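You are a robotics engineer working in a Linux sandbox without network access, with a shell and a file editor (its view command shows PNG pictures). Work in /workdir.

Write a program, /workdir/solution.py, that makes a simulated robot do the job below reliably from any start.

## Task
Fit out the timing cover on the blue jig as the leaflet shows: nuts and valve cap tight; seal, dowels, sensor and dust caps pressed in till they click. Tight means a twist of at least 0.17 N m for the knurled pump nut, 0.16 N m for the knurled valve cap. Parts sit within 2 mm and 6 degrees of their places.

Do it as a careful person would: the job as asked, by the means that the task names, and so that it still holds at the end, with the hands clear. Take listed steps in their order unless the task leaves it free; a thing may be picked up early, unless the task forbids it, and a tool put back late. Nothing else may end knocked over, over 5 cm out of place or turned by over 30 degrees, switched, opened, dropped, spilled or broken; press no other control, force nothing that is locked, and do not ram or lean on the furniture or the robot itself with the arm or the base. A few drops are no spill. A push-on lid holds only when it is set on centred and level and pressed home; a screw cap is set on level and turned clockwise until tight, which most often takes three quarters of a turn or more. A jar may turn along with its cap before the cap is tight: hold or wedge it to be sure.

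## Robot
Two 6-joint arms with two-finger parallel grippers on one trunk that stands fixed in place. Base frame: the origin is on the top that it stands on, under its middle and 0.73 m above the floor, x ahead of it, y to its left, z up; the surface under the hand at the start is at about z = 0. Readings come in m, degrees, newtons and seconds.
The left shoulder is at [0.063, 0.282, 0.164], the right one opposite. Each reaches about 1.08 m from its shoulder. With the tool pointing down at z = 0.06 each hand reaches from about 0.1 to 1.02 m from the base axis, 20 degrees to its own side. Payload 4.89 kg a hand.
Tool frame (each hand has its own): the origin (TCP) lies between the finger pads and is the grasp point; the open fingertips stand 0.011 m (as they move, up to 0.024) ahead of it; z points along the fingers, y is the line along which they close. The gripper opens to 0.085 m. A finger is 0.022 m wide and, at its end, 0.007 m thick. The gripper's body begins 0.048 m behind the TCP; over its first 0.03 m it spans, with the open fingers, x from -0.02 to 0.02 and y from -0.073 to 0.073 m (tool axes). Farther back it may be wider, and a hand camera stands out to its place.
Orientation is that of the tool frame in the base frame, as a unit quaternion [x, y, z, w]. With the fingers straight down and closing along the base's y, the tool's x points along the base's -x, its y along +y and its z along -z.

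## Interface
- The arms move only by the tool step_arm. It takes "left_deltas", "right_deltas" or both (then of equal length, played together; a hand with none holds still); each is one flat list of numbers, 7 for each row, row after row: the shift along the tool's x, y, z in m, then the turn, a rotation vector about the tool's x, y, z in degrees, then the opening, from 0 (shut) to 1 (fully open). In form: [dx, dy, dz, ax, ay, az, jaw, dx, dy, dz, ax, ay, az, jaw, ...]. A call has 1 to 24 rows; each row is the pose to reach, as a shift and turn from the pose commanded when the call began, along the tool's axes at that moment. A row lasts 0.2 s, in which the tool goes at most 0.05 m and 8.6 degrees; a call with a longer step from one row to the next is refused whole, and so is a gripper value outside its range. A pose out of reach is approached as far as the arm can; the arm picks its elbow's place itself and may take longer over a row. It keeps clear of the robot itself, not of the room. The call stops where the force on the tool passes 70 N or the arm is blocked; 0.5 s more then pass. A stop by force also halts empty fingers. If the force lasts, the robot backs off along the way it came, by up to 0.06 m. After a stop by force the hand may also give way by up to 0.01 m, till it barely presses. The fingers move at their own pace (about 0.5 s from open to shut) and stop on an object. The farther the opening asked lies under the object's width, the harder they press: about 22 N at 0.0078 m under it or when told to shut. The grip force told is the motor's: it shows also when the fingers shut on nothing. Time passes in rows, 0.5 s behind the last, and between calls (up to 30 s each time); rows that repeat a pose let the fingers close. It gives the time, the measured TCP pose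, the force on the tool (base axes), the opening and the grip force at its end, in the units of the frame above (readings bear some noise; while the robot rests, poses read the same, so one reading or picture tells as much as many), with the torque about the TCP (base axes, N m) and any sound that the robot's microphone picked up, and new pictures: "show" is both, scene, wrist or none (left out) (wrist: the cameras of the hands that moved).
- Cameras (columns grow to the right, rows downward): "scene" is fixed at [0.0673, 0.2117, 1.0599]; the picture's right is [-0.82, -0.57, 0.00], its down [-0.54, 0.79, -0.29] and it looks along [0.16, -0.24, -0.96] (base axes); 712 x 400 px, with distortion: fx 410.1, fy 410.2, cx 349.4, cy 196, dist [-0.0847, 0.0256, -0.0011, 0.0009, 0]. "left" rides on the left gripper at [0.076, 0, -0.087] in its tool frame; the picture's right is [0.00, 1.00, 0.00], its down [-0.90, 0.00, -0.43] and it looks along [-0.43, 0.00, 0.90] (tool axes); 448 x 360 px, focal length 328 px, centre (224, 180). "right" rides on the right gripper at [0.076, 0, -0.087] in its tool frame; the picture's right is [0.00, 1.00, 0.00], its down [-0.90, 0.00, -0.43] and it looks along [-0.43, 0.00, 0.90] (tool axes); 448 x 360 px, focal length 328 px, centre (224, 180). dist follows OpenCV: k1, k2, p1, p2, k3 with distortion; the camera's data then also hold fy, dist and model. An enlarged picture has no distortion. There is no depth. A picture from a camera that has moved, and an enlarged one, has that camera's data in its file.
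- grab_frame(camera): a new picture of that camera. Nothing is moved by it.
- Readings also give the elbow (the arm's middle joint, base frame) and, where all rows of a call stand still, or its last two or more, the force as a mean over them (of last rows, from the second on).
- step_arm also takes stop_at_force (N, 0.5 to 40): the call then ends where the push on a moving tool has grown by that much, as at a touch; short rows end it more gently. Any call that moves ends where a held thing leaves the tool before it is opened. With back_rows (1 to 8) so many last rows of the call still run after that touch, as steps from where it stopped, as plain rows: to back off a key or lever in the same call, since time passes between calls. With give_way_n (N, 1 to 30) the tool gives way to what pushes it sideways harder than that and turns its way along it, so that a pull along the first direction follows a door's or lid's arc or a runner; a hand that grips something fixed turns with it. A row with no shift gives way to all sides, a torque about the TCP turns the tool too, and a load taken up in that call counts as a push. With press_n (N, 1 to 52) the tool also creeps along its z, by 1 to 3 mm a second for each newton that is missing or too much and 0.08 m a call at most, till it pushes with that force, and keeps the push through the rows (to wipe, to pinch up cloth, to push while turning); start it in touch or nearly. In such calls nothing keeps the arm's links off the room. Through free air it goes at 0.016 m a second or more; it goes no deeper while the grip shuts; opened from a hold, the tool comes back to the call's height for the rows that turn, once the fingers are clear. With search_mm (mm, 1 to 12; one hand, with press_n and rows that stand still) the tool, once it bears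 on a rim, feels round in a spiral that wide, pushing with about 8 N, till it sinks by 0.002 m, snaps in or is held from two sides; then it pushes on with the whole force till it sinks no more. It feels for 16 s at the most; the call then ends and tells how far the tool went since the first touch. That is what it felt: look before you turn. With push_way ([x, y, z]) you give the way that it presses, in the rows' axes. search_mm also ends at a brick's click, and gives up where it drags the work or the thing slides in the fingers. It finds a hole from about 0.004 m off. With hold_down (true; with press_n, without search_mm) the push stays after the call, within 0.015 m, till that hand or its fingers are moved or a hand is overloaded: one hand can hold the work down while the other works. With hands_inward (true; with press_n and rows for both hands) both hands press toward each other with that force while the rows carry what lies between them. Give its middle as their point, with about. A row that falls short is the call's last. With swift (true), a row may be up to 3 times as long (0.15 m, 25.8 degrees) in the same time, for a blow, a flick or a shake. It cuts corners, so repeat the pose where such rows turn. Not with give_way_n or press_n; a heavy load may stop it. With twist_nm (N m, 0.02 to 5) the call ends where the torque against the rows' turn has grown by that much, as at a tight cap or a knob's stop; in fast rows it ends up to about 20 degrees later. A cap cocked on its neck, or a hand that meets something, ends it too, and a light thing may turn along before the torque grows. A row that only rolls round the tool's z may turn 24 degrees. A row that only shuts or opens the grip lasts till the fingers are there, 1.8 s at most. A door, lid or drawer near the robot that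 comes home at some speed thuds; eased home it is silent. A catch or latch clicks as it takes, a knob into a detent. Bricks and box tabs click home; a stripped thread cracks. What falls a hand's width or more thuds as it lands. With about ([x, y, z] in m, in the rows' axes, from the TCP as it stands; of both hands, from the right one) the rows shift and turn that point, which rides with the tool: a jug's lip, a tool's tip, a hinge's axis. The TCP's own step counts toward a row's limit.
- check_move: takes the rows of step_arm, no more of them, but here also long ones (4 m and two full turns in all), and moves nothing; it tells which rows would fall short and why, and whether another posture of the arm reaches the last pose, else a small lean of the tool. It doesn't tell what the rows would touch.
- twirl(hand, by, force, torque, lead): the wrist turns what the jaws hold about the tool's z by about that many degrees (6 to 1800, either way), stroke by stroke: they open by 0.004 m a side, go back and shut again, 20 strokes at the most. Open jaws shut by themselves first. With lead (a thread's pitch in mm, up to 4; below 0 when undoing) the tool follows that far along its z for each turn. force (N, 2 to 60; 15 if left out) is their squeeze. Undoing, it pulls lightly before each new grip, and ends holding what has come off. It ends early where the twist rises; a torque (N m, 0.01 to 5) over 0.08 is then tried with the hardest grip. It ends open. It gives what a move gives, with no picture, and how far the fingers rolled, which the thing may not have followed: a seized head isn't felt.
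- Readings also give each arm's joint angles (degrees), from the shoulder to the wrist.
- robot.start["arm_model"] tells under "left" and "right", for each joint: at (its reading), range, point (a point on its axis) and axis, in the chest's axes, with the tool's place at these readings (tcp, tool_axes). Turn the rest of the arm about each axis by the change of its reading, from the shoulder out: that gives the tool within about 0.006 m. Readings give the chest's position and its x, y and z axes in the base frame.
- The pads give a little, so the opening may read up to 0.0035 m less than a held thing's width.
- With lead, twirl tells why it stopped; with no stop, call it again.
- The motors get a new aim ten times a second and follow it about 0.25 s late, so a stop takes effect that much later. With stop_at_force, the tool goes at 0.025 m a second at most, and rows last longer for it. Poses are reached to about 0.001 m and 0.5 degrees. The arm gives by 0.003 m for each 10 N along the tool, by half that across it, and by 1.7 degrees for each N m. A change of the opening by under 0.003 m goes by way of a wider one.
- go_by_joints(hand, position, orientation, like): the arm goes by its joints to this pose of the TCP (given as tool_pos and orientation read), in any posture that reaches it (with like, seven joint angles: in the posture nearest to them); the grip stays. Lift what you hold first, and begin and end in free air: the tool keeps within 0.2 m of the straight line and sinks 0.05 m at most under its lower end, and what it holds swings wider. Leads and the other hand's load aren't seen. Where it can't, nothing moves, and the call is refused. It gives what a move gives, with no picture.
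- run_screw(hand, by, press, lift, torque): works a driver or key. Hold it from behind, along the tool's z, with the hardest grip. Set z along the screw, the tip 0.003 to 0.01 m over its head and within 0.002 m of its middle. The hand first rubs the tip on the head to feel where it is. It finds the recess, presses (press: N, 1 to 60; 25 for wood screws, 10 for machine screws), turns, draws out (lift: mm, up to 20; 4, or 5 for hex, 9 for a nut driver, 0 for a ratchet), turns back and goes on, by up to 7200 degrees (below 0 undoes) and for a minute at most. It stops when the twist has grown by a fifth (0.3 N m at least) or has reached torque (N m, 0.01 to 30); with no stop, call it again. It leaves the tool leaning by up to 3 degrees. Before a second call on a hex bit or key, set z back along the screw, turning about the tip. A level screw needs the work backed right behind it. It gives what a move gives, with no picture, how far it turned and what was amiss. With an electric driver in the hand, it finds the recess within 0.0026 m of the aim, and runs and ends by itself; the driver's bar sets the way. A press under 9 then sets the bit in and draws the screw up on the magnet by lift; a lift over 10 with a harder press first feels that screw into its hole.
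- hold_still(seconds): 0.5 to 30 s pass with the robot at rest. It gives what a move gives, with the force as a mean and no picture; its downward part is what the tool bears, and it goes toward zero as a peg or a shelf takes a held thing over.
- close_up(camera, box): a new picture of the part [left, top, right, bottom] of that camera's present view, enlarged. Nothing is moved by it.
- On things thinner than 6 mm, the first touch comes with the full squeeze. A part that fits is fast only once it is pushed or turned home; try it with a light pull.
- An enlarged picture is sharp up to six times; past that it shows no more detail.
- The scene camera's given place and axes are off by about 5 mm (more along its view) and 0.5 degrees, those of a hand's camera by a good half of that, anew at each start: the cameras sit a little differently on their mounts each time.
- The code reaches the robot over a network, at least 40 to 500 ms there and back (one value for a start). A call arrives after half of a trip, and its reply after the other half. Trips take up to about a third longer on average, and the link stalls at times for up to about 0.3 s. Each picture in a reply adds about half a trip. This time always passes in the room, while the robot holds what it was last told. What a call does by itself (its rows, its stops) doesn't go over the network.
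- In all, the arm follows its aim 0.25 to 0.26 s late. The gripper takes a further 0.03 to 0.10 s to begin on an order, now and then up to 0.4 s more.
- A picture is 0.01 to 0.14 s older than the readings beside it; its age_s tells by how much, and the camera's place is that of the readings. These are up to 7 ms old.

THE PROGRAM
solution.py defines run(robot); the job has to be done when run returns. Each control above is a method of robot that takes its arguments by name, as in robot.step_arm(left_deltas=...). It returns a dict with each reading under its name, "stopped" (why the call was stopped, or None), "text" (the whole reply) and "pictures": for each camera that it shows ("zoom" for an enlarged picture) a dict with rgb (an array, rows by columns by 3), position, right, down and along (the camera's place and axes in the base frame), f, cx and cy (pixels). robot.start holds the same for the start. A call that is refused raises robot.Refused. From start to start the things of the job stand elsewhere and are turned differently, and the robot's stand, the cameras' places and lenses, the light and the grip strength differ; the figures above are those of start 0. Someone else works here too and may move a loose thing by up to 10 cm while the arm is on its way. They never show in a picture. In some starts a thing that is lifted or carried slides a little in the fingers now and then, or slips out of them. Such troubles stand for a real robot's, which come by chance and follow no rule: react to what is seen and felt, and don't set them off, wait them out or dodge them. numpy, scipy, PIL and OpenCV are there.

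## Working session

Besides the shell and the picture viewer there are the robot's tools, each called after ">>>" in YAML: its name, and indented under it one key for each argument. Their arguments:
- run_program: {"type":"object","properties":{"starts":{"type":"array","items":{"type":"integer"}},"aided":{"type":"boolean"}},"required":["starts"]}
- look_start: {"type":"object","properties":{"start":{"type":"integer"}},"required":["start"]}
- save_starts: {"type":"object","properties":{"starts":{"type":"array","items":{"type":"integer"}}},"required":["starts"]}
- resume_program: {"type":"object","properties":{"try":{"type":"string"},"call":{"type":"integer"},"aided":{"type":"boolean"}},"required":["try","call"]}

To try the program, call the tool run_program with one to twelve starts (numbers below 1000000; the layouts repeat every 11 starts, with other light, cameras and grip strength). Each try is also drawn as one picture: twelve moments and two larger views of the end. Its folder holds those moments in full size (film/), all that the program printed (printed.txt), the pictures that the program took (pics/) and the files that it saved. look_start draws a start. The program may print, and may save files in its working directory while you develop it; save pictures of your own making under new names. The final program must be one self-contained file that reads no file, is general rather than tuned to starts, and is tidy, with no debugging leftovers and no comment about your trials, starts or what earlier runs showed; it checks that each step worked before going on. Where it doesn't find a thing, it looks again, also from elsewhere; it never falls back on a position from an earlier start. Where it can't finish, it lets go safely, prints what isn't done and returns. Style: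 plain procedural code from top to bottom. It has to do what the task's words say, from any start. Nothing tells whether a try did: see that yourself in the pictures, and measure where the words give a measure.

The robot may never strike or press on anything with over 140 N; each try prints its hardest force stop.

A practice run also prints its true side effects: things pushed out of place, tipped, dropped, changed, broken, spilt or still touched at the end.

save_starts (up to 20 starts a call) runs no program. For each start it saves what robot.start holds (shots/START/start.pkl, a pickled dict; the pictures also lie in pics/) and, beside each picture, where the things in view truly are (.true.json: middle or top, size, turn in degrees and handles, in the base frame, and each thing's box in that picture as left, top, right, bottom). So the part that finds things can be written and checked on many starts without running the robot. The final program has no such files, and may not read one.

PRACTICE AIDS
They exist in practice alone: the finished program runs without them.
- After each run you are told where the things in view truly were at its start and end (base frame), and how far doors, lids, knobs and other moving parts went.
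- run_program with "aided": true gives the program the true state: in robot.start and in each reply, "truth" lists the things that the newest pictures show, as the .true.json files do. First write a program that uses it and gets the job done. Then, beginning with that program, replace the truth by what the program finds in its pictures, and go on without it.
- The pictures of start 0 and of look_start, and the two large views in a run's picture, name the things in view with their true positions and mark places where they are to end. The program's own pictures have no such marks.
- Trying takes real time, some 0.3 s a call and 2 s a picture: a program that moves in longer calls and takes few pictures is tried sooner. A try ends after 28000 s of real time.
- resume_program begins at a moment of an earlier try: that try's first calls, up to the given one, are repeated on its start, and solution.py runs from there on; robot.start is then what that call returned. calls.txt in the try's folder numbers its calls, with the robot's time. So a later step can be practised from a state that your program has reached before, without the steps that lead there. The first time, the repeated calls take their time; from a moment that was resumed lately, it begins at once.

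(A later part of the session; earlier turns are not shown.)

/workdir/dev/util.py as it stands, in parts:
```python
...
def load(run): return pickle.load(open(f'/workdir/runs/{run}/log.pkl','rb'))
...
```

```bash
cd /workdir && cat src/30_vision.py
```

```text
# ---------------------------------------------------------------------------------------------------- pictures

def project(view, points):
    """Pixel positions (x, y) of points in a view."""
    local = (points - view["camera"][:3, 3]) @ view["camera"][:3, :3]
    return local[..., :2] / np.maximum(local[..., 2:], 1e-3) * view["f"] + view["centre"] - 0.5


def sample(image, pixels):
    """The image's values at pixel positions; zero outside it."""
    if not pixels.size:
        return np.zeros(pixels.shape[:-1] + image.shape[2:], image.dtype)
    grid = np.clip(pixels, -9, 9999).astype(np.float32).reshape(len(pixels), -1, 2)
    return cv2.remap(image, grid, None, cv2.INTER_LINEAR).reshape(pixels.shape[:-1] + image.shape[2:])


def open_mask(view, width, balls):
    """1 where neither the fingers nor the robot's own body fill the picture."""
    coarse = (np.stack(np.meshgrid(*[np.arange(n // 8) for n in PICTURE]), -1) + 0.5) * 8
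    rays = unit(np.dstack([(coarse - view["centre"]) / view["f"], np.ones(coarse.shape[:2])]))
    centres = moved(inverse(view["camera"]), balls[:, :3])
    ahead = rays @ centres.T
    blocked = ((ahead > 0) & ((centres ** 2).sum(1) - ahead ** 2 < balls[:, 3] ** 2)).any(2)
    mask = cv2.resize(np.float32(~blocked), tuple(PICTURE.tolist()), interpolation=cv2.INTER_NEAREST)
    for box in finger_boxes(width):
        corners = project(view, moved(view["tool"], list(itertools.product(*box))))
        cv2.fillConvexPoly(mask, cv2.convexHull(np.int32(np.clip(corners, -9999, 9999))), 0)
    return mask


def calibrated(job, view):
    """The view with what is now known of its camera's true mounting, lens and colour cast."""
    lens = job["lens"][view["hand"]]
    return dict(view, camera=view["tool"] @ lens["mount"], f=view["given f"] * lens["scale"], grey=lens["grey"])


def colour_match(view, colour):
    """How well each pixel agrees with one of COLOURS, from 0 to 1."""
    logs = np.log((view["rgb"] + 3) / (view["grey"] + 3))
    features = (logs[..., 0] - logs[..., 1], logs[..., 1] - logs[..., 2], logs.max(2))
    margin = np.min([np.minimum(value - low, high - value) for value, (low, high) in zip(features, COLOURS[colour])], 0)
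    return np.clip(0.5 + margin / 0.12, 0, 1).astype(np.float32)


def patch_of(view, point, radius, grain):
    """The piece of a view around a point, with pixels no finer than grain, and its edges; None if not in view.

    "edges" holds each pixel's squared contrast as a vector at twice the edge's angle; "marks" is the same, scaled so
    that any clear edge counts about 1.
    """
    depth = (point - view["camera"][:3, 3]) @ view["camera"][:3, 2]
    if depth < 0.03:
        return None
    middle, half = project(view, point), radius / depth * view["f"] + 4
    low, high = np.clip([middle - half, middle + half], 0, PICTURE).astype(int)
    scale = min(depth / view["f"] / grain, 1.0)
    if (high - low).min() * scale < 12:
        return None
    rgb, mask = (cv2.resize(view[key][low[1]:high[1], low[0]:high[0]], None, fx=scale, fy=scale,
                            interpolation=cv2.INTER_AREA) for key in ("rgb", "open"))
    if rgb.shape[:2] == (high[1] - low[1], high[0] - low[0]):
        scale = 1.0
    tones = cv2.GaussianBlur(np.sqrt(rgb / view["grey"] + 0.05), (0, 0), 0.6)
    dx, dy = (cv2.Scharr(tones, -1, *order, scale=1 / 32) for order in ((1, 0), (0, 1)))
    edges = np.dstack([(dx * dx - dy * dy).sum(2), 2 * (dx * dy).sum(2)])
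    energy = (dx * dx + dy * dy).sum(2, keepdims=True)
    floor = np.clip(20 * np.percentile(energy, 25), 0.014 ** 2, 0.035 ** 2)
    return dict(view, rgb=rgb, open=mask, f=view["f"] * scale, centre=(view["centre"] - low) * scale,
                edges=edges, marks=np.float32(edges / (energy + floor)), grain=depth / view["f"] / scale)


def patches_of(views, point, radius, grain):
    return [patch for patch in (patch_of(view, point, radius, grain) for view in views) if patch]


def in_sight(view, points, heights):
    """Which points show in a view: inside the picture and hidden neither by the robot nor by the height map."""
    steps = np.array([4, 8, 12, 17, 23, 30, 40, 55, 80, 120, 170, 230]) * MM
    path = points[:, None] + unit(view["camera"][:3, 3] - points)[:, None] * steps[:, None]
    hidden = (path[..., 2] + 2 * MM < heights[cells_of(path)]).any(1)
    return ~hidden & (sample(view["open"], project(view, points)) > 0.99)


# ------------------------------------------------------------------------------------------------ fitting edges

def edges_in_view(name, pose, view):
    """Middles and runs of the edge pieces that a part turns to a camera, and which of them are its outline."""
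    shape, eye = shape_of(name), moved(inverse(pose), view["camera"][:3, 3])
    edges = shape["edges"]
    facing = np.einsum("nkc,nc->nk", edges[:, 2:], eye - edges[:, 0]) > 0
    outline = facing[:, 0] != facing[:, 1]
    chosen = np.flatnonzero(outline | shape["creases"] & facing[:, 0])
    chosen = chosen[is_exposed(shape, edges[chosen, 0], eye)]
    return moved(pose, edges[chosen, 0]), edges[chosen, 1] @ pose[:3, :3].T, outline[chosen]


def faces_in_view(name, pose, view, count):
    shape, eye = shape_of(name), moved(inverse(pose), view["camera"][:3, 3])
    points = shape["surface"][:count]
    points = points[(shape["normals"][:count] * unit(eye - points)).sum(1) > 0.35]
    return moved(pose, points[is_exposed(shape, points, eye)])


def drawn(view, points, runs):
    """Pixel position, unit normal and length of each edge piece."""
    pixels = project(view, points)
    along = project(view, points + runs) - pixels
    return pixels, unit(along[:, ::-1] * (1, -1)), np.linalg.norm(along, axis=1)


def doubled(normals):
    return np.column_stack([normals[:, 0] ** 2 - normals[:, 1] ** 2, 2 * normals[:, 0] * normals[:, 1]])


def nearest_edges(patch, pixels, normals, reach):
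    """For each drawn piece, how far along its normal the likeliest edge in the picture lies, and how clear it is."""
    offsets = np.arange(-math.ceil(2 * reach) - 1, math.ceil(2 * reach) + 2) / 2
    line = pixels[:, None] + offsets[:, None] * normals[:, None]
    strength, marks = (np.maximum(np.einsum("nkc,nc->nk", sample(patch[key], line), doubled(normals)), 0)
                       for key in ("edges", "marks"))
    strength = ndimage.gaussian_filter1d(np.sqrt(strength), 0.8, axis=1, mode="nearest")
    before, here, after = strength[:, :-2], strength[:, 1:-1], strength[:, 2:]
    marks = marks[:, 1:-1] * ((here > before) & (here >= after))
    best = np.arange(len(pixels)), (marks * np.sqrt(here) * np.exp(-(offsets[1:-1] / reach) ** 2)).argmax(1)
    between = 0.25 * (after - before)[best] / np.maximum((2 * here - before - after)[best], 1e-9)
    return offsets[1:-1][best[1]] + np.clip(between, -0.25, 0.25), marks[best]


def edge_equations(patch, points, runs, reach):
    """For each piece: its miss in pixels, that miss's weight, and the pixels gained for each metre that it moves."""
    pixels, normals, lengths = drawn(patch, points, runs)
    misses, clarity = nearest_edges(patch, pixels, normals, reach)
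    local = moved(inverse(patch["camera"]), points)
    slopes = np.column_stack([normals, -(normals * local[:, :2]).sum(1) / local[:, 2]]) * patch["f"] / local[:, 2:]
    weights = clarity ** 2 * np.minimum(lengths, 4) / 4 / (1 + (2 * misses / reach) ** 2)
    return misses, weights, slopes @ patch["camera"][:3, :3].T


def fit_pose(name, pose, patches, heights, reaches, prior=None):
    """Moves a pose till the part's edges lie on those in the pictures.

    The prior is a pose and a matrix that turns the departure from it (shift, turn) into standard deviations.
    Each picture may be off sideways by a little on its own.
    """
    size = 6 + 3 * len(patches)
    for reach in reaches:
        middle = middle_of(name, pose)
        normal = np.diag([(8 * MM) ** -2] * 3 + [0.25 ** -2] * 3 + [(0.1 * MM) ** -2] * (size - 6))
        right = np.zeros(size)
        for k, patch in enumerate(patches):
            points, runs, outline = edges_in_view(name, pose, patch)
            misses, weights, slopes = edge_equations(patch, points, runs, reach)
            weights *= in_sight(patch, points, heights) * np.where(outline, 1, 0.4)
            rows = np.zeros((len(points), size))
            rows[:, :6] = np.hstack([slopes, np.cross(points - middle, slopes)])
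            rows[:, 6 + 3 * k:9 + 3 * k] = slopes
            normal += (rows.T * weights) @ rows
            right += (rows.T * weights) @ misses
        if prior:
            departure = np.r_[middle - middle_of(name, prior[0]), rotation_of(pose @ inverse(prior[0]))]
            normal[:6, :6] += prior[1].T @ prior[1]
            right[:6] -= prior[1].T @ prior[1] @ departure
        step = np.linalg.solve(normal, right)
        pose = shift(step[:3]) @ about(middle, spin(step[3:6])) @ pose
    return pose


def likeness(name, pose, patches, heights):
    """How well the pictures bear out a part at a pose: about 1 for the part itself, under 0.5 for chance."""
    sums = np.zeros(6)
    for patch in patches:
        points, runs, outline = edges_in_view(name, pose, patch)
        pixels, normals, lengths = drawn(patch, points, runs)
        misses, clarity = nearest_edges(patch, pixels, normals, 2)
        hits, shown = clarity * np.exp(-(misses / 1.3) ** 2), lengths * in_sight(patch, points, heights)
        faces = faces_in_view(name, pose, patch, 300)
        faces = faces[in_sight(patch, faces, heights)]
        tint = sample(colour_match(patch, PARTS[name]["colour"]), project(patch, faces))
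        sums += [shown @ (hits * outline), shown @ ((hits - 0.3) * ~outline), shown @ outline, lengths @ outline,
                 tint.sum(), len(tint)]
    found, detail, shown, whole, tinted, faces = sums
    shown = max(shown, 0.3 * whole, 1)
    return (found + 0.2 * detail) / shown * min(0.3 + tinted / max(faces, 1), 1)


def attitudes(name):
    """The ways in which a part may lie, as turns from its upright pose."""
    part = PARTS[name]
    yaws = range(0, part["repeat"], 10) if "repeat" in part else [0]
    tilts = [(0, 1), (17, 6), (33, 10), (52, 14), (70, 18), (90, 20), (110, 18), (150, 10), (165, 6), (180, 1)]
    if part.get("repeat") == 360:
        tilts = [(0, 1), (18, 5), (180, 1)]
    elif part.get("reversible"):
        tilts = tilts[:6]
    return [turn(np.r_[axis, 0], tilt) @ turn(Z, yaw)
            for tilt, count in tilts for axis in circle(0, 0, 1, count) for yaw in yaws]


def rough_poses(name, view, spot, spread, count):
    """The best few poses of a part near a spot, from sliding its drawings over one picture."""
    shape = shape_of(name)
    patch = patch_of(view, spot, spread + 1.2 * shape["radius"], shape["radius"] / 18)
    if patch is None:
        return []
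    slide = int(spread / patch["grain"]) + 1
    bins = np.float32(doubled(circle(0, 0, 1, 16)[:8]))
    layers = cv2.GaussianBlur(cv2.dilate(np.maximum(patch["marks"] @ bins.T, 0) ** 2, np.ones((3, 3))), (0, 0), 0.8)
    layers = np.dstack([layers - 0.5 * layers.mean(2, keepdims=True), colour_match(patch, PARTS[name]["colour"])])
    layers = np.pad(np.moveaxis(layers, 2, 0) * patch["open"], [(0, 0)] + [(2 * slide + 1,) * 2] * 2)
    windows = np.lib.stride_tricks.sliding_window_view(layers, (2 * slide + 1,) * 2, axis=(1, 2))
    limit, found = np.array(windows.shape[2:0:-1]) - 1, []
    for attitude in attitudes(name):
        pose = shift(spot) @ attitude @ shift(-shape["middle"])
        points, runs, outline = edges_in_view(name, pose, patch)
        pixels, normals, lengths = drawn(patch, points, runs)
        share = np.cumsum(lengths * np.where(outline, 1, 0.2))
        chosen = np.searchsorted(share, (np.arange(64) + 0.5) / 64 * share[-1])
        x, y = np.clip(np.rint(pixels[chosen]).astype(int) + slide + 1, 0, limit).T
        scores = windows[(doubled(normals[chosen]) @ bins.T).argmax(1), y, x].mean(0)
        faces = project(patch, faces_in_view(name, pose, patch, 80))
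        x, y = np.clip(np.rint(faces).astype(int) + slide + 1, 0, limit).T
        scores = (scores + 0.1) * np.minimum(0.3 + windows[8, y, x].sum(0) / max(len(x), 1), 1)
        row, column = np.unravel_index(scores.argmax(), scores.shape)
        aside = patch["camera"][:3, :2] @ (column - slide, row - slide) * patch["grain"]
        found.append((scores.max() + 0.04 * (abs(attitude[2, 2]) > 0.999), shift(aside) @ pose))
    poses = []
    for _, pose in sorted(found, key=lambda entry: -entry[0]):
        if len(poses) < count and not any(is_alike(name, pose, other, 5 * MM, 35) for other in poses):
            poses.append(pose)
    return poses


def is_alike(name, a, b, apart, degrees):
    axes = (0, 2) if PARTS[name].get("repeat") == 360 else (2,)
    return (distance(middle_of(name, a), middle_of(name, b)) < apart
            and all(angle_between(a[:3, k], b[:3, k]) < degrees for k in axes))


def hover_of(name, pose, heights):
    """How far a part floats over the height map (below zero: sinks into it), forgiving a little at steps."""
    points = moved(pose, shape_of(name)["surface"][:600])
    gaps = [gap_under(heights, points + offset) for offset in level_points(circle(0, 0, 3, 6), 0)]
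    return float(np.clip(0, min(gaps), max(gaps)))


def locate(name, views, heights, spot, spread, fine):
    """The best pose of a part that rests near a spot, and its likeness."""
    shape = shape_of(name)
    around = spot + level_points(circle(0, 0, shape["radius"] / MM, 8), 10)
    shown = [(in_sight(view, around, heights).mean() - distance(view["camera"][:3, 3], spot), k)
             for k, view in enumerate(views) if in_sight(view, around, heights).mean() > 0.4]
    views = [views[k] for _, k in sorted(shown, reverse=True)[:3]]
    extent = spread + shape["radius"] + 20 * MM
    coarse = patches_of(views, spot, extent, shape["radius"] / 25)
    sharp = patches_of(views, spot, extent, shape["radius"] / 70) if fine else coarse
    best = (0.0, shift(spot))
    for view in views[:2]:
        for pose in rough_poses(name, view, spot, spread, 4 if fine else 2):
            ray = unit(middle_of(name, pose) - view["camera"][:3, 3])
            slid = [shift(ray * k * MM) @ pose for k in range(-45, 46, 3)]
            pose = next((other for other in slid if hover_of(name, other, heights) < 1.5 * MM), pose)
            pose = fit_pose(name, pose, coarse, heights, (6, 5, 4, 3, 2, 2))
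            if fine:
                pose = fit_pose(name, pose, sharp, heights, (4, 3, 2, 2, 1.5))
            unrest = max(abs(hover_of(name, pose, heights)) - 3 * MM, 0)
            score = likeness(name, pose, sharp, heights) - min(unrest / (60 * MM), 0.15)
            if score > best[0]:
                best = (score, pose)
    return best


# ------------------------------------------------------------------------------------------ the jig and the boards

def mosaic(views, images, z, cell):
    """What the images show on the level z, as a map; NaN where no view reaches."""
    points = map_points(blank_map(cell) + z, cell)
    total, count = blank_map(cell), blank_map(cell)
    for view, image in zip(views, images):
        pixels = project(view, points)
        total += sample(image * view["open"], pixels)
        count += sample(view["open"], pixels)
    return np.where(count > 0.5, total / np.maximum(count, 0.5), np.nan).astype(np.float32)


def best_placement(evidence, cell, figures, yaws):
    """The pose at which some weighted outlines gather the most evidence, and the share of the most possible."""
    half = int(max(np.linalg.norm(outline, axis=1).max() for outline, _ in figures) * MM / cell) + 1
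    best = (-np.inf, None)
    for yaw in yaws:
        kernel = np.zeros((2 * half + 1,) * 2, np.float32)
        for outline, weight in figures:
            corners = moved(turn(Z, yaw), level_points(outline, 0))[:, 1::-1] / cell + half
            cv2.fillPoly(kernel, [np.int32(corners * 16)], weight, shift=4)
        scores = cv2.filter2D(np.nan_to_num(evidence), -1, kernel / abs(kernel).sum(), borderType=cv2.BORDER_CONSTANT)
        if scores.max() > best[0]:
            place = MAP_CORNER + np.array(np.unravel_index(scores.argmax(), scores.shape)) * cell
            best = (scores.max(), shift(np.r_[place, 0]) @ turn(Z, yaw))
    return best


def pieces_of(rings):
    """Middles and runs of the pieces of some closed rings."""
    starts, ends = np.vstack(rings), np.vstack([np.roll(ring, -1, axis=0) for ring in rings])
    return (starts + ends) / 2, ends - starts


def fit_flat(pose, rings, views, reaches):
    """Slides and turns level outlines on the bench till they lie on the edges in the pictures."""
    points, runs = pieces_of(rings)
    patches = patches_of(views, pose[:3, 3], 0.3, 1.3 * MM)
    for reach in reaches:
        normal, right = np.diag([0.02 ** -2, 0.02 ** -2, 0.1 ** -2]), np.zeros(3)
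        for patch in patches:
            placed = moved(pose, points)
            misses, weights, slopes = edge_equations(patch, placed, runs @ pose[:3, :3].T, reach)
            weights *= sample(patch["open"], project(patch, placed))
            rows = np.column_stack([slopes[:, :2], np.cross(placed - pose[:3, 3], slopes)[:, 2]])
            normal += (rows.T * weights) @ rows
            right += (rows.T * weights) @ misses
        step = np.linalg.solve(normal, right)
        pose = shift(np.r_[step[:2], 0]) @ pose @ spin(Z * step[2])
    return pose


def boss_rings():
    return [level_points(circle(x, y, radius, 20 + 2 * int(radius)), top)
            for x, y, top, *radii in BOSSES for radius in radii]


def find_cover(views):
    """The cover's pose from the blue that the jig shows around it, or None."""
    blue = mosaic(views, [colour_match(view, "blue") for view in views], 20 * MM, 5 * MM)
    frame = np.array(JIG) + 25 * np.sign(JIG)
    share, pose = best_placement(2 * blue - 1, 5 * MM, [(frame, -0.5), (JIG, 1), (COVER, -0.5)], range(0, 360, 3))
    if share < 0.5:
        return None
    pose = fit_flat(pose, [level_points(subdivided(JIG, 5), JIG_TOP), level_points(subdivided(COVER, 5), COVER_TOP)],
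                    views, (8, 6, 4))
    return fit_flat(pose, boss_rings(), views, (4, 3, 3, 2))


def find_boards(views, cover):
    """The poses of the pale boards beside the jig."""
    pale = [np.clip(np.log((view["rgb"] / view["grey"]).min(2) + 0.01) / 0.15 - 1.6, -1, 1) for view in views]
    evidence = mosaic(views, pale, BOARD_TOP * MM, 5 * MM)
    points = map_points(blank_map(5 * MM), 5 * MM)
    boards = []
    while len(boards) < 3:
        evidence[ground_map(cover, boards)[cells_of(points)] > 0] = -1
        frame = np.array(BOARD) + 20 * np.sign(BOARD)
        share, pose = best_placement(evidence, 5 * MM, [(frame, -2), (BOARD, 1)], range(0, 180, 3))
        if share < 0.5:
            break
        boards.append(fit_flat(pose, [level_points(subdivided(BOARD, 5), BOARD_TOP)], views, (6, 4, 3, 2, 2)))
    return boards


def fit_lens(lens, cover, views):
    """Adjusts a camera's mounting and the cover's pose together; also gives the share of the cover's edges met."""
    points, runs = pieces_of(boss_rings())
    mount, scale, share = lens["mount"], lens["scale"], 0.0
    firmness = np.array([1, 1, 0.2 * MM, 0.0005, 0.0005, 1] + [1 * MM] * 3 + [0.002] * 3 + [0.0005]) ** -2.0
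    for grain, reach in [(1.2, 5), (1.2, 4), (1.2, 3), (1.2, 3), (1.2, 2), (0.6, 3), (0.6, 2), (0.3, 2), (0.3, 1.5)]:
        error = inverse(MOUNT) @ mount
        departure = np.r_[0, 0, cover[2, 3], np.cross(Z, cover[:3, 2]), error[:3, 3], rotation_of(error), scale - 1]
        normal, right, met = np.diag(firmness), -firmness * departure, []
        placed = moved(cover, points)
        posed = [dict(view, camera=view["tool"] @ mount, f=view["given f"] * scale) for view in views]
        for patch in patches_of(posed, moved(cover, Z * COVER_TOP * MM), 0.4, grain * MM):
            misses, weights, slopes = edge_equations(patch, placed, runs @ cover[:3, :3].T, reach)
            shown = sample(patch["open"], project(patch, placed)) > 0.99
            local, local_slopes = moved(inverse(patch["camera"]), placed), slopes @ patch["camera"][:3, :3]
            rows = np.column_stack([slopes, np.cross(placed - cover[:3, 3], slopes), -local_slopes,
                                    -np.cross(local, local_slopes), (local_slopes * local)[:, :2].sum(1)])
            normal += (rows.T * weights * shown) @ rows
            right += (rows.T * weights * shown) @ misses
            met.extend(((abs(misses) < 1) & (weights > 0.02))[shown])
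        step = np.linalg.solve(normal, right)
        cover = shift(step[:3]) @ about(cover[:3, 3], spin(step[3:6])) @ cover
        mount, scale, share = mount @ shift(step[6:9]) @ spin(step[9:12]), scale + step[12], sum(met) / max(len(met), 1)
    return dict(lens, mount=mount, scale=scale), cover, share


# ------------------------------------------------------------------------------------------------ spotting parts

def busy_spots(views, heights, wanted):
    """Places near the wanted points where the pictures show edges that the height map does not explain."""
    cell = 2 * MM
    ground = heights[::2, ::2]
    region = blank_map(cell)
    region[cells_of(wanted, cell)] = 1
    smooth = cv2.morphologyEx(ground, cv2.MORPH_GRADIENT, np.ones((5, 5))) < 1 * MM
    chosen = (cv2.dilate(region, np.ones((21, 21))) > 0) & smooth
    points = map_points(ground, cell)[chosen]
    total, count = np.zeros(len(points)), np.zeros(len(points))
    for view in views:
        patch = patch_of(view, moved(view["camera"], 0.4 * Z), 1.0, 0.1 * MM)
        busy = (patch["marks"] ** 2).sum(2) ** 2
        for batch in np.array_split(np.arange(len(points)), len(points) // 20000 + 1):
            shown = in_sight(patch, points[batch] - 2 * MM * Z, heights)
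            total[batch] += shown * sample(busy, project(patch, points[batch]))
            count[batch] += shown
    heat = blank_map(cell)
    heat[chosen] = total / np.maximum(count, 1)
    heat = cv2.GaussianBlur(heat, (0, 0), 4)
    peaks = (heat == cv2.dilate(heat, np.ones((13, 13)))) & (heat > 0.04)
    return map_points(ground + 12 * MM, cell)[peaks][np.argsort(-heat[peaks])[:70]]


def spot_parts(names, views, heights, wanted):
    """Every likely sighting of the named parts near the wanted points, the likeliest first."""
    found = []
    for spot in busy_spots(views, heights, wanted):
        if any(other["score"] > 0.8 and covers(other, spot, 8 * MM) for other in found):
            continue
        patches = [patch for patch in patches_of(views, spot, 18 * MM, MM) if patch["open"].mean() > 0.5]
        for name in names:
            if any((colour_match(patch, PARTS[name]["colour"]) * patch["open"]).mean() > 0.02 for patch in patches):
                score, pose = locate(name, views, heights, spot, 10 * MM + 0.7 * shape_of(name)["radius"], False)
                if score > 0.45:
                    found.append(dict(name=name, pose=pose, score=score))
    kept = []
    for part in sorted(found, key=lambda part: -part["score"] - 3 * shape_of(part["name"])["radius"]):
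        if not any(overlap(part, other) for other in kept):
            kept.append(part)
    return kept


def covers(part, point, margin):
    """Whether a part lies within a margin of a point, seen from above."""
    points = moved(part["pose"], shape_of(part["name"])["surface"][:500])
    return np.linalg.norm((points - point)[:, :2], axis=1).min() < margin


def overlap(a, b):
    """Whether two sightings claim much the same piece of the bench."""
    hulls = [cv2.convexHull(np.float32(moved(part["pose"], shape_of(part["name"])["surface"][:500])[:, :2] / MM))
             for part in (a, b)]
    return cv2.intersectConvexConvex(*hulls)[0] > 0.3 * min(cv2.contourArea(hull) for hull in hulls)
```

```bash
cd /workdir && cat dev/kin.py dev/rec.py dev/util.py; cat solution.py
```

```text
import math
import cv2
import numpy as np
from scipy.spatial.transform import Rotation
X, Y, Z = np.eye(3)
MIRROR = {"right": np.eye(4), "left": np.diag([1.0, -1.0, 1.0, 1.0])}
SHOULDER = np.array([0.06, -0.42, 0.164])
UPPER_ARM, FOREARM, WRIST_ASIDE, WRIST_AHEAD, TOOL_LENGTH = 0.425, 0.392, 0.134, 0.1, 0.242
LIM = np.radians([[-170,170],[-95,112],[2,164],[-66,273],[-170,170],[-175,175]])
def unit(v): return np.asarray(v,float)/np.linalg.norm(v)
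def turn(axis,deg): return Rotation.from_rotvec(unit(axis)*math.radians(deg)).as_matrix()
def pose(p=(0,0,0),r=np.eye(3)):
    T=np.eye(4);T[:3,:3]=r;T[:3,3]=p;return T
inv=np.linalg.inv
def fk(hand,q):
    fwd=np.array([math.cos(q[0]),math.sin(q[0]),0]);lat=np.cross(Z,fwd)
    e=SHOULDER+UPPER_ARM*(math.sin(q[1])*fwd+math.cos(q[1])*Z)
    w1=e+FOREARM*(math.sin(q[1]+q[2])*fwd+math.cos(q[1]+q[2])*Z)
    a=q[1]+q[2]-q[3]
    d=math.cos(a)*fwd-math.sin(a)*Z; n=np.cross(lat,d)
    w3=w1+WRIST_ASIDE*lat+WRIST_AHEAD*d
    z=math.sin(q[4])*n+math.cos(q[4])*lat
    x=-d*math.cos(q[5])-np.cross(z,d)*math.sin(q[5])
    return MIRROR[hand]@pose(w3+TOOL_LENGTH*z,np.column_stack([x,np.cross(z,x),z]))@MIRROR[hand]
def ik(hand,T,flip=1):
    T=MIRROR[hand]@T@MIRROR[hand]
    x,z=T[:3,0],T[:3,2]
    w=T[:3,3]-TOOL_LENGTH*z-SHOULDER
    r=math.hypot(w[0],w[1])
    if r<WRIST_ASIDE+.01: return None
    q0=math.atan2(w[1],w[0])-math.asin(WRIST_ASIDE/r)
    fwd=np.array([math.cos(q0),math.sin(q0),0]);lat=np.cross(Z,fwd)
    q4=flip*math.acos(np.clip(z@lat,-.9999,.9999))
    n=(z-math.cos(q4)*lat)/math.sin(q4)
    a=math.atan2(-n@fwd,-n[2]); d=math.cos(a)*fwd-math.sin(a)*Z
    q5=math.atan2(-np.cross(z,d)@x,-d@x)
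    w=w-WRIST_AHEAD*d
    u,v=w@fwd,w[2]
    c=(u*u+v*v-UPPER_ARM**2-FOREARM**2)/(2*UPPER_ARM*FOREARM)
    if abs(c)>1: return None
    q2=math.acos(c); q1=math.atan2(u,v)-math.atan2(FOREARM*math.sin(q2),UPPER_ARM+FOREARM*c)
    q3=(q1+q2-a-LIM[3,0])%(2*math.pi)+LIM[3,0]
    q=np.array([q0,q1,q2,q3,q4,q5])
    return q if (q>LIM[:,0]).all() and (q<LIM[:,1]).all() else None
def tool(r,hand): return pose(r[hand+'_tool_pos'],Rotation.from_quat(r[hand+'_orientation']).as_matrix())
def joints(r,hand): return np.radians(np.delete(r[hand+'_joint angles'],2))
def campose(p): return pose(p['position'],np.column_stack([p['right'],p['down'],p['along']]))
CAM=pose([0.0765,0,-0.0868],np.column_stack([[0,1,0],[-0.9023,0,-0.4311],[-0.4311,0,0.9023]]))
import pickle, time
class Rec:
    def __init__(s,robot):
        s.r=robot; s.start=robot.start; s.Refused=robot.Refused; s.log=[('start',{},robot.start,0)]
    def __getattr__(s,n):
        f=getattr(s.r,n)
        def g(**k):
            t=time.time(); r=f(**k); s.log.append((n,k,r,time.time()-t)); return r
        return g
    def save(s): pickle.dump(s.log,open('log.pkl','wb'))
import cv2,numpy as np,pickle
np.set_printoptions(precision=4,suppress=True,linewidth=170)
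def sheet(ims,cols,path,scale=1,labels=None):
    out=[]
    for i,im in enumerate(ims):
        im=np.ascontiguousarray(im[:,:,::-1]) if im.ndim==3 else cv2.cvtColor(im,cv2.COLOR_GRAY2BGR)
        if scale!=1: im=cv2.resize(im,None,fx=scale,fy=scale,interpolation=cv2.INTER_AREA if scale<1 else cv2.INTER_CUBIC)
        if labels: cv2.putText(im,str(labels[i]),(3,13),0,.42,(0,255,0),1,cv2.LINE_AA)
        out.append(im)
    while len(out)%cols: out.append(np.zeros_like(out[0]))
    cv2.imwrite(path,np.vstack([np.hstack(out[k:k+cols]) for k in range(0,len(out),cols)]))
def load(run): return pickle.load(open(f'/workdir/runs/{run}/log.pkl','rb'))
from kin import *
def pic(e):
    p=list(e[2]['pictures'].values())[0]
    return dict(rgb=p['rgb'],C=campose(p),f=p['f'],c=np.array([p['cx'],p['cy']]),hand=e[1].get('camera'))
def se3(v): return pose(v[:3],Rotation.from_rotvec(v[3:6]).as_matrix())
def proj(v,P,H=np.eye(4),fs=1):
    C=v['C']@H; q=(P-C[:3,3])@C[:3,:3]
    return q[...,:2]/q[...,2:]*v['f']*fs+v['c']-.5
def ortho(v,o,ex,ey,w,h,H=np.eye(4)):
    j,i=np.meshgrid(np.arange(w)-w//2,np.arange(h)-h//2)
    uv=proj(v,np.array(o)+j[...,None]*np.array(ex)+i[...,None]*np.array(ey),H).astype(np.float32)
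    return cv2.remap(v['rgb'],uv[...,0],uv[...,1],cv2.INTER_CUBIC)
import math
import cv2
import numpy as np
from scipy.spatial.transform import Rotation
X, Y, Z = np.eye(3)
MIRROR = {"right": np.eye(4), "left": np.diag([1.0, -1.0, 1.0, 1.0])}
SHOULDER = np.array([0.06, -0.42, 0.164])
UPPER_ARM, FOREARM, WRIST_ASIDE, WRIST_AHEAD, TOOL_LENGTH = 0.425, 0.392, 0.134, 0.1, 0.242
LIM = np.radians([[-170,170],[-95,112],[2,164],[-66,273],[-170,170],[-175,175]])
def unit(v): return np.asarray(v,float)/np.linalg.norm(v)
def turn(axis,deg): return Rotation.from_rotvec(unit(axis)*math.radians(deg)).as_matrix()
def pose(p=(0,0,0),r=np.eye(3)):
    T=np.eye(4);T[:3,:3]=r;T[:3,3]=p;return T
inv=np.linalg.inv
def fk(hand,q):
    fwd=np.array([math.cos(q[0]),math.sin(q[0]),0]);lat=np.cross(Z,fwd)
    e=SHOULDER+UPPER_ARM*(math.sin(q[1])*fwd+math.cos(q[1])*Z)
    w1=e+FOREARM*(math.sin(q[1]+q[2])*fwd+math.cos(q[1]+q[2])*Z)
    a=q[1]+q[2]-q[3]
    d=math.cos(a)*fwd-math.sin(a)*Z; n=np.cross(lat,d)
    w3=w1+WRIST_ASIDE*lat+WRIST_AHEAD*d
    z=math.sin(q[4])*n+math.cos(q[4])*lat
    x=-d*math.cos(q[5])-np.cross(z,d)*math.sin(q[5])
    return MIRROR[hand]@pose(w3+TOOL_LENGTH*z,np.column_stack([x,np.cross(z,x),z]))@MIRROR[hand]
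def ik(hand,T,flip=1):
    T=MIRROR[hand]@T@MIRROR[hand]
    x,z=T[:3,0],T[:3,2]
    w=T[:3,3]-TOOL_LENGTH*z-SHOULDER
    r=math.hypot(w[0],w[1])
    if r<WRIST_ASIDE+.01: return None
    q0=math.atan2(w[1],w[0])-math.asin(WRIST_ASIDE/r)
    fwd=np.array([math.cos(q0),math.sin(q0),0]);lat=np.cross(Z,fwd)
    q4=flip*math.acos(np.clip(z@lat,-.9999,.9999))
    n=(z-math.cos(q4)*lat)/math.sin(q4)
    a=math.atan2(-n@fwd,-n[2]); d=math.cos(a)*fwd-math.sin(a)*Z
    q5=math.atan2(-np.cross(z,d)@x,-d@x)
    w=w-WRIST_AHEAD*d
    u,v=w@fwd,w[2]
    c=(u*u+v*v-UPPER_ARM**2-FOREARM**2)/(2*UPPER_ARM*FOREARM)
    if abs(c)>1: return None
    q2=math.acos(c); q1=math.atan2(u,v)-math.atan2(FOREARM*math.sin(q2),UPPER_ARM+FOREARM*c)
    q3=(q1+q2-a-LIM[3,0])%(2*math.pi)+LIM[3,0]
    q=np.array([q0,q1,q2,q3,q4,q5])
    return q if (q>LIM[:,0]).all() and (q<LIM[:,1]).all() else None
def tool(r,hand): return pose(r[hand+'_tool_pos'],Rotation.from_quat(r[hand+'_orientation']).as_matrix())
def joints(r,hand): return np.radians(np.delete(r[hand+'_joint angles'],2))
def campose(p): return pose(p['position'],np.column_stack([p['right'],p['down'],p['along']]))
CAM=pose([0.0765,0,-0.0868],np.column_stack([[0,1,0],[-0.9023,0,-0.4311],[-0.4311,0,0.9023]]))
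import pickle, time
class Rec:
    def __init__(s,robot):
        s.r=robot; s.start=robot.start; s.Refused=robot.Refused; s.log=[('start',{},robot.start,0)]
    def __getattr__(s,n):
        f=getattr(s.r,n)
        def g(**k):
            t=time.time(); r=f(**k); s.log.append((n,k,r,time.time()-t)); return r
        return g
    def save(s): pickle.dump(s.log,open('log.pkl','wb'))
def go(robot,hand,T):
    q=ik(hand,T)
    if q is None or q[2]>math.radians(150): print('no ik',T[:3,3]); return None
    try:
        r=robot.go_by_joints(hand=hand,position=T[:3,3].tolist(),orientation=Rotation.from_matrix(T[:3,:3]).as_quat().tolist(),like=np.insert(np.degrees(q),2,0).tolist())
    except robot.Refused as e:
        print('refused',e); return None
    if r['stopped']: print(r['stopped'])
    return robot.hold_still(seconds=0.5)
def view(target,yaw,pitch,dist):
    # camera on the axis through target, pitch from vertical
    Rt=turn(Z,yaw)@turn(Y,25.54-pitch)@np.diag([-1.,1,-1])
    C=pose((0,0,0),Rt)@CAM
    return pose(np.array(target)-dist*C[:3,2]-C[:3,3],Rt)
def zoom(robot,hand,r,pt,size):
    if r is None: return
    C=tool(r,hand)@CAM; p=inv(C)@np.append(pt,1)
    u,v=224+327.7*p[0]/p[2],180+327.7*p[1]/p[2]; h=max(30,min(180,327.7*size/2/p[2])); w=h*448/360
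    u=min(max(u,w),448-w); v=min(max(v,h),360-h)
    return robot.close_up(camera=hand,box=[int(round(x)) for x in (u-w,v-h,u+w,v+h)])
def run(robot):
    robot=Rec(robot); t0=time.time(); print('begin',t0)
    try:
        main(robot)
    finally:
        robot.save(); print('end',time.time(),time.time()-t0)
def main(robot):
    D=np.diag([-1.,1,-1])
    r=go(robot,'right',view([.3,-.05,.04],110,50,.28)); zoom(robot,'right',r,[.219,-.024,.04],.06);zoom(robot,'right',r,[.349,-.136,.04],.12);zoom(robot,'right',r,[.349,0,.04],.18)
    go(robot,'right',pose([.3,-.3,.35],D))
    for yaw,jaw in ((-90,1),(-90,.25),(0,.25)):
        go(robot,'left',pose([.35,.2,.2],turn(Z,yaw)@D))
        print(robot.step_arm(left_deltas=[0,0,0,0,0,0,jaw])['text'])
        r=go(robot,'right',view([.35,.2,.26],90,88,.33)); zoom(robot,'right',r,[.35,.2,.27],.22)
    go(robot,'right',pose([.3,-.3,.35],D))
    print(robot.check_move(right_deltas=[.1,0,0.2,0,0,0,1, .2,-.05,.32,0,0,0,1]))
    print(robot.check_move(right_deltas=[0,0,0.2,0,0,0,1]))
    go(robot,'left',pose([.42,.47,.1],D))
    for jaw in (0,.3,.6,1):
        robot.step_arm(left_deltas=[0,0,.03,0,0,0,jaw,0,0,.06,0,0,0,jaw]*1+[0,0,.06,0,0,0,jaw]*3)
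        r=robot.step_arm(left_deltas=sum([[0,0,.002*k,0,0,0,jaw] for k in range(1,20)],[]),stop_at_force=4)
        print({k:v for k,v in r.items() if not k.startswith('right') and k!='text'}); 
        if jaw==0: print(r['text'])
        d=.1-r['left_tool_pos'][2]
        robot.step_arm(left_deltas=[0,0,-d/2,0,0,0,jaw,0,0,-d,0,0,0,jaw])
```

View /workdir/start0/pics/000_scene.png

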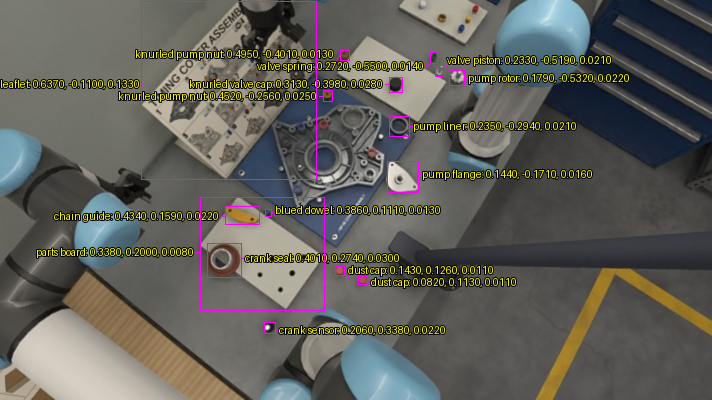

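```bash
cd /workdir && ls pics | head -100; ls shots/0 shots/0/pics; cat dev/collect3.py | tail -80
```

```text
a.png
b.png
cov.png
leaf.png
m0.png
m1.png
w.png
shots/0:
pics
start.pkl

shots/0/pics:
000_left.json
000_left.png
000_left.true.json
000_right.json
000_right.png
000_right.true.json
000_scene.json
000_scene.png
000_scene.true.json
def go(robot,hand,T):
    q=ik(hand,T)
    if q is None or q[2]>math.radians(150): print('no ik',T[:3,3]); return None
    try:
        r=robot.go_by_joints(hand=hand,position=T[:3,3].tolist(),orientation=Rotation.from_matrix(T[:3,:3]).as_quat().tolist(),like=np.insert(np.degrees(q),2,0).tolist())
    except robot.Refused as e:
        print('refused',e); return None
    if r['stopped']: print(r['stopped'])
    return robot.hold_still(seconds=0.5)
def view(target,yaw,pitch,dist):
    # camera on the axis through target, pitch from vertical
    Rt=turn(Z,yaw)@turn(Y,25.54-pitch)@np.diag([-1.,1,-1])
    C=pose((0,0,0),Rt)@CAM
    return pose(np.array(target)-dist*C[:3,2]-C[:3,3],Rt)
def zoom(robot,hand,r,pt,size):
    if r is None: return
    C=tool(r,hand)@CAM; p=inv(C)@np.append(pt,1)
    u,v=224+327.7*p[0]/p[2],180+327.7*p[1]/p[2]; h=max(30,min(180,327.7*size/2/p[2])); w=h*448/360
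    u=min(max(u,w),448-w); v=min(max(v,h),360-h)
    return robot.close_up(camera=hand,box=[int(round(x)) for x in (u-w,v-h,u+w,v+h)])
def run(robot):
    robot=Rec(robot); t0=time.time(); print('begin',t0)
    try:
        main(robot)
    finally:
        robot.save(); print('end',time.time(),time.time()-t0)
def main(robot):
    D=np.diag([-1.,1,-1])
    r=go(robot,'right',view([.3,-.05,.04],110,50,.28)); zoom(robot,'right',r,[.219,-.024,.04],.06);zoom(robot,'right',r,[.349,-.136,.04],.12);zoom(robot,'right',r,[.349,0,.04],.18)
    go(robot,'right',pose([.3,-.3,.35],D))
    for yaw,jaw in ((-90,1),(-90,.25),(0,.25)):
        go(robot,'left',pose([.35,.2,.2],turn(Z,yaw)@D))
        print(robot.step_arm(left_deltas=[0,0,0,0,0,0,jaw])['text'])
        r=go(robot,'right',view([.35,.2,.26],90,88,.33)); zoom(robot,'right',r,[.35,.2,.27],.22)
    go(robot,'right',pose([.3,-.3,.35],D))
    print(robot.check_move(right_deltas=[.1,0,0.2,0,0,0,1, .2,-.05,.32,0,0,0,1]))
    print(robot.check_move(right_deltas=[0,0,0.2,0,0,0,1]))
    go(robot,'left',pose([.42,.47,.1],D))
    for jaw in (0,.3,.6,1):
        robot.step_arm(left_deltas=[0,0,.03,0,0,0,jaw,0,0,.06,0,0,0,jaw]*1+[0,0,.06,0,0,0,jaw]*3)
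        r=robot.step_arm(left_deltas=sum([[0,0,.002*k,0,0,0,jaw] for k in range(1,20)],[]),stop_at_force=4)
        print({k:v for k,v in r.items() if not k.startswith('right') and k!='text'}); 
        if jaw==0: print(r['text'])
        d=.1-r['left_tool_pos'][2]
        robot.step_arm(left_deltas=[0,0,-d/2,0,0,0,jaw,0,0,-d,0,0,0,jaw])
```

View /workdir/pics/leaf.png

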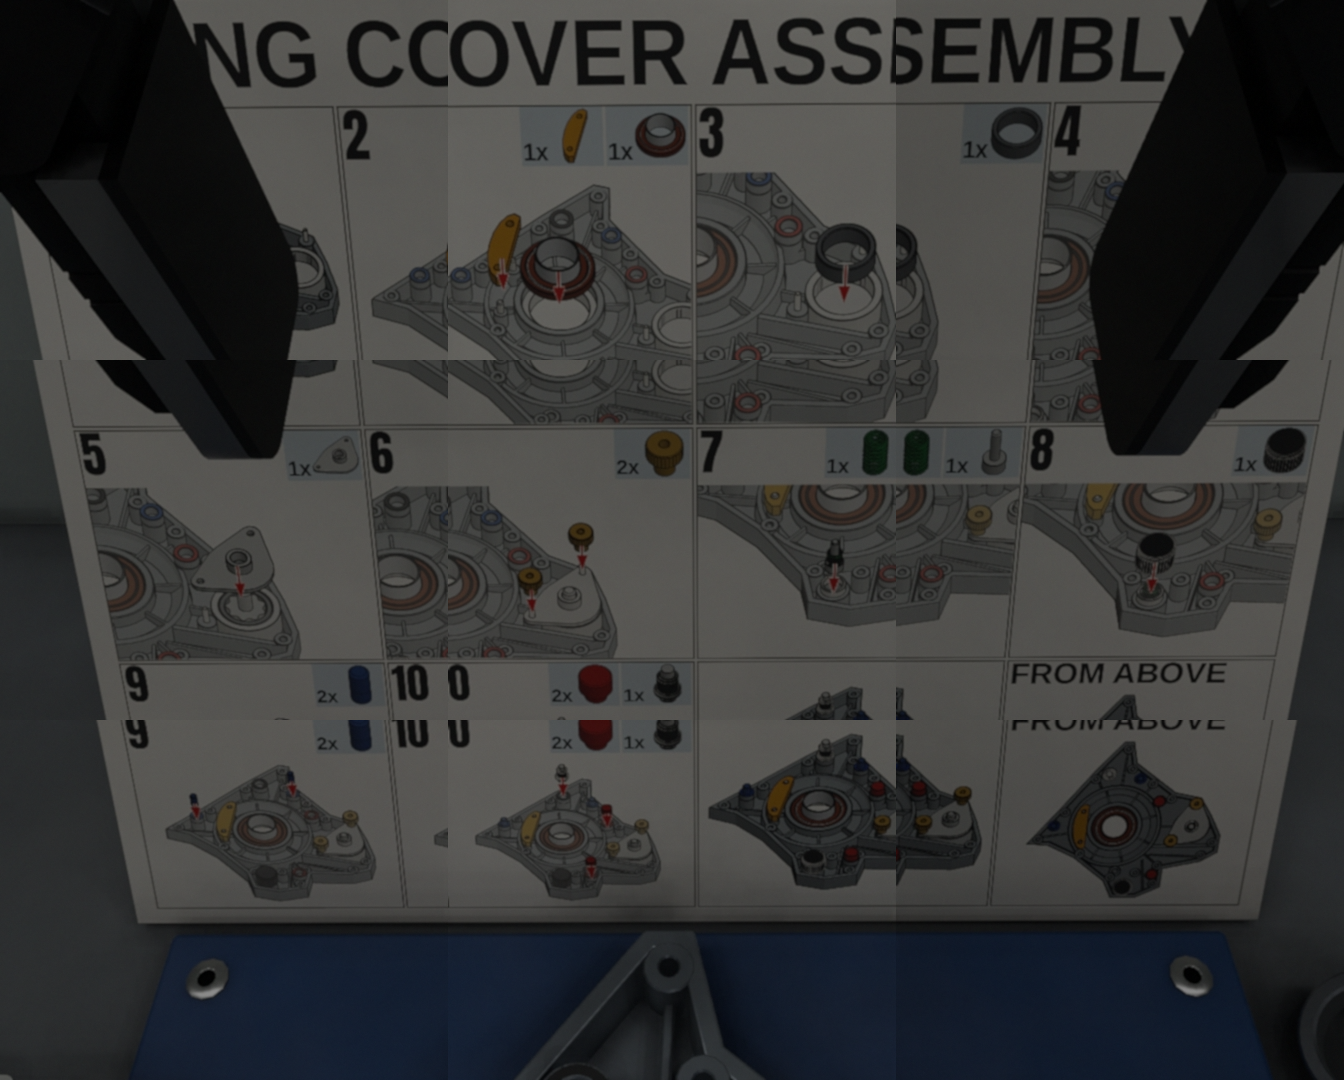

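View /workdir/pics/cov.png

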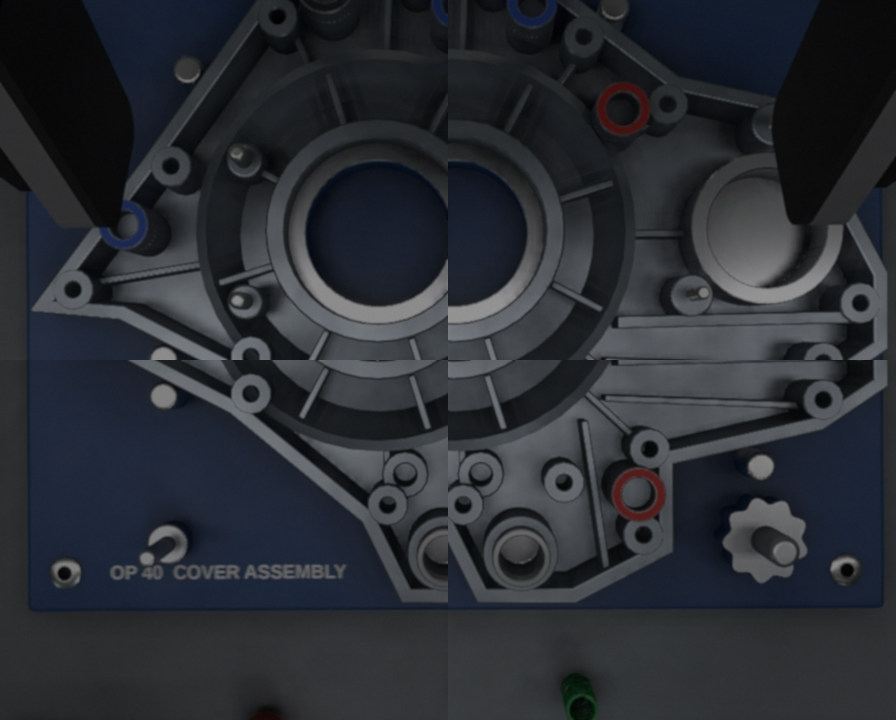

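```bash
cd /workdir && python -c "
import json
d=json.load(open('shots/3/pics/000_scene.true.json'))
print(type(d)); 
for t in (d if isinstance(d,list) else d['things']): print(t)
"; sed -n '/^def main/,$p' dev/collect2.py
```

```text
<class 'dict'>
{'name': 'pump liner', 'centre': [0.382, -0.465, 0.024], 'size': [0.053, 0.053, 0.018], 'yaw': 77.0, 'tilt': 0, 'foot_top_z': [0.015, 0.033], 'box': [458, 266, 487, 288]}
{'name': 'pump rotor', 'centre': [0.466, -0.257, 0.034], 'size': [0.04, 0.039, 0.044], 'yaw': -5.0, 'tilt': 0, 'foot_top_z': [0.012, 0.056], 'box': [415, 215, 434, 238]}
{'name': 'pump flange', 'centre': [0.28, -0.345, 0.024], 'size': [0.076, 0.095, 0.018], 'yaw': -63.0, 'tilt': 0, 'foot_top_z': [0.015, 0.033], 'box': [361, 260, 406, 283]}
{'name': 'chain guide', 'centre': [0.24, 0.067, 0.021], 'size': [0.025, 0.093, 0.014], 'yaw': 8.0, 'tilt': 3, 'foot_top_z': [0.012, 0.03], 'box': [256, 202, 269, 216]}
{'name': 'valve piston', 'centre': [0.149, -0.473, 0.021], 'size': [0.019, 0.019, 0.042], 'yaw': -127.0, 'tilt': 0, 'foot_top_z': [0.0, 0.042], 'box': [371, 311, 384, 338]}
{'name': 'valve spring', 'centre': [0.154, -0.513, 0.014], 'size': [0.016, 0.016, 0.028], 'yaw': -126.0, 'tilt': 0, 'foot_top_z': [0.0, 0.028], 'box': [392, 328, 403, 349]}
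{'name': 'knurled valve cap', 'centre': [0.555, -0.455, 0.017], 'size': [0.036, 0.036, 0.025], 'yaw': -105.0, 'tilt': 86, 'foot_top_z': [-0.007, 0.042], 'box': [512, 243, 534, 260]}
{'name': 'blued dowel', 'centre': [0.137, 0.119, 0.013], 'size': [0.012, 0.012, 0.026], 'yaw': -22.0, 'tilt': 0, 'foot_top_z': [0.0, 0.026], 'box': [217, 211, 222, 222]}
{'name': 'blued dowel', 'centre': [0.35, 0.366, 0.013], 'size': [0.012, 0.012, 0.026], 'yaw': 100.0, 'tilt': 0, 'foot_top_z': [0.0, 0.026], 'box': [251, 172, 255, 181]}
{'name': 'dust cap', 'centre': [0.105, -0.184, 0.011], 'size': [0.021, 0.021, 0.022], 'yaw': 126.0, 'tilt': 0, 'foot_top_z': [0.0, 0.022], 'box': [260, 261, 270, 274]}
{'name': 'dust cap', 'centre': [0.298, 0.304, 0.011], 'size': [0.021, 0.021, 0.022], 'yaw': -17.0, 'tilt': 0, 'foot_top_z': [0.0, 0.022], 'box': [242, 181, 250, 189]}
{'name': 'knurled pump nut', 'centre': [0.412, -0.32, 0.012], 'size': [0.025, 0.025, 0.026], 'yaw': -180.0, 'tilt': 90, 'foot_top_z': [-0.005, 0.028], 'box': [420, 245, 436, 256]}
{'name': 'knurled pump nut', 'centre': [0.399, -0.531, 0.013], 'size': [0.025, 0.025, 0.026], 'yaw': -178.0, 'tilt': 0, 'foot_top_z': [0.0, 0.026], 'box': [500, 284, 515, 302]}
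{'name': 'nylon finger pad', 'centre': [0.398, -0.69, 0.026], 'size': [0.022, 0.022, 0.021], 'yaw': 90.0, 'tilt': 0, 'foot_top_z': [0.015, 0.036], 'box': [583, 319, 600, 338]}
{'name': 'centring ring', 'centre': [0.323, -0.685, 0.021], 'size': [0.025, 0.025, 0.012], 'yaw': 90.0, 'tilt': 0, 'foot_top_z': [0.015, 0.028], 'box': [552, 338, 572, 356]}
{'name': 'nylon finger pad', 'centre': [0.398, -0.76, 0.026], 'size': [0.022, 0.022, 0.021], 'yaw': 90.0, 'tilt': 0, 'foot_top_z': [0.015, 0.036], 'box': [627, 340, 646, 361]}
def main(robot):
    things={}
    def note(r):
        for t in r.get('truth') or []: things[(t['name'],tuple(t['centre']))]=t
    note(robot.start)
    jy=-.11 if abs(robot.start['left_tool_pos'][1]-.8)>.1 else .49
    D=np.diag([-1.,1,-1])
    go(robot,'right',pose([.3,-.65,.35],D))
    for hand in ('left','right'):
        sg=1 if hand=='right' else -1
        if hand=='right' and jy>0: break
        c=np.array([.36,jy-.01,.04])
        for yaw,pitch,dist in [(0,0,.42),(90,25,.25),(150,15,.38),(-60,20,.25)]:
            r=go(robot,hand,view(c,yaw*sg,pitch,dist))
            if r: note(robot.grab_frame(camera=hand))
        for y in (-.33*sg,-.05*sg) if jy<0 else (-.3,.33):
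          for x in (.4,.15):
            r=go(robot,hand,view([x,jy+y,0],0,0 if x>.3 else -15,.5))
            if r: note(robot.grab_frame(camera=hand))
        for t in list(things.values()):
            if t['name'] in('leaflet','parts board'): continue
            p=np.array(t['centre'])
            if abs(p[1]-jy)>.5 or (jy<0 and (p[1]>jy)!=(hand=='left')): continue
            b=SHOULDER*[1,sg,1]
            yaw=math.degrees(math.atan2(p[1]-b[1],p[0]-b[0]))
            if np.linalg.norm((p-b)[:2])<.25: continue
            for pitch in (10,40,72) if t['tilt']>60 or 'guide' in t['name'] or 'flange' in t['name'] else (10,72):
              for dy in (0,45,-45,90,-90):
                T=view(p,yaw+dy,pitch,.2)
                q=ik(hand,T)
                if T[0,3]>.49 and abs(T[1,3]-jy)<.3 or q is None or q[2]>2.4 or abs(q[4]-1.57)>.9: continue
                w=T[:3,3]-.24*T[:3,2]
                if w[0]>.52 or w[0]<.12 or T[0,3]<.12: continue
                U=T.copy();U[2,3]=max(U[2,3],.22)
                r=go(robot,hand,U)
                if r:
                    d=T[:3,:3].T@(T-U)[:3,3]
                    rows=[[*(d*k/4),0,0,0,1] for k in (1,2,3,4,4,4)]
                    r=robot.step_arm(**{hand+'_deltas':np.ravel(rows).tolist()})
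                    zoom(robot,hand,r,p,max(t['size'])*1.3); robot.log[-1][1]['thing']=t
                    r=robot.step_arm(**{hand+'_deltas':np.ravel([[*(-d*k/4),0,0,0,1] for k in (1,2,3,4)]).tolist()})
                    break
        go(robot,hand,pose([.3,-.65*sg,.35],D))
```

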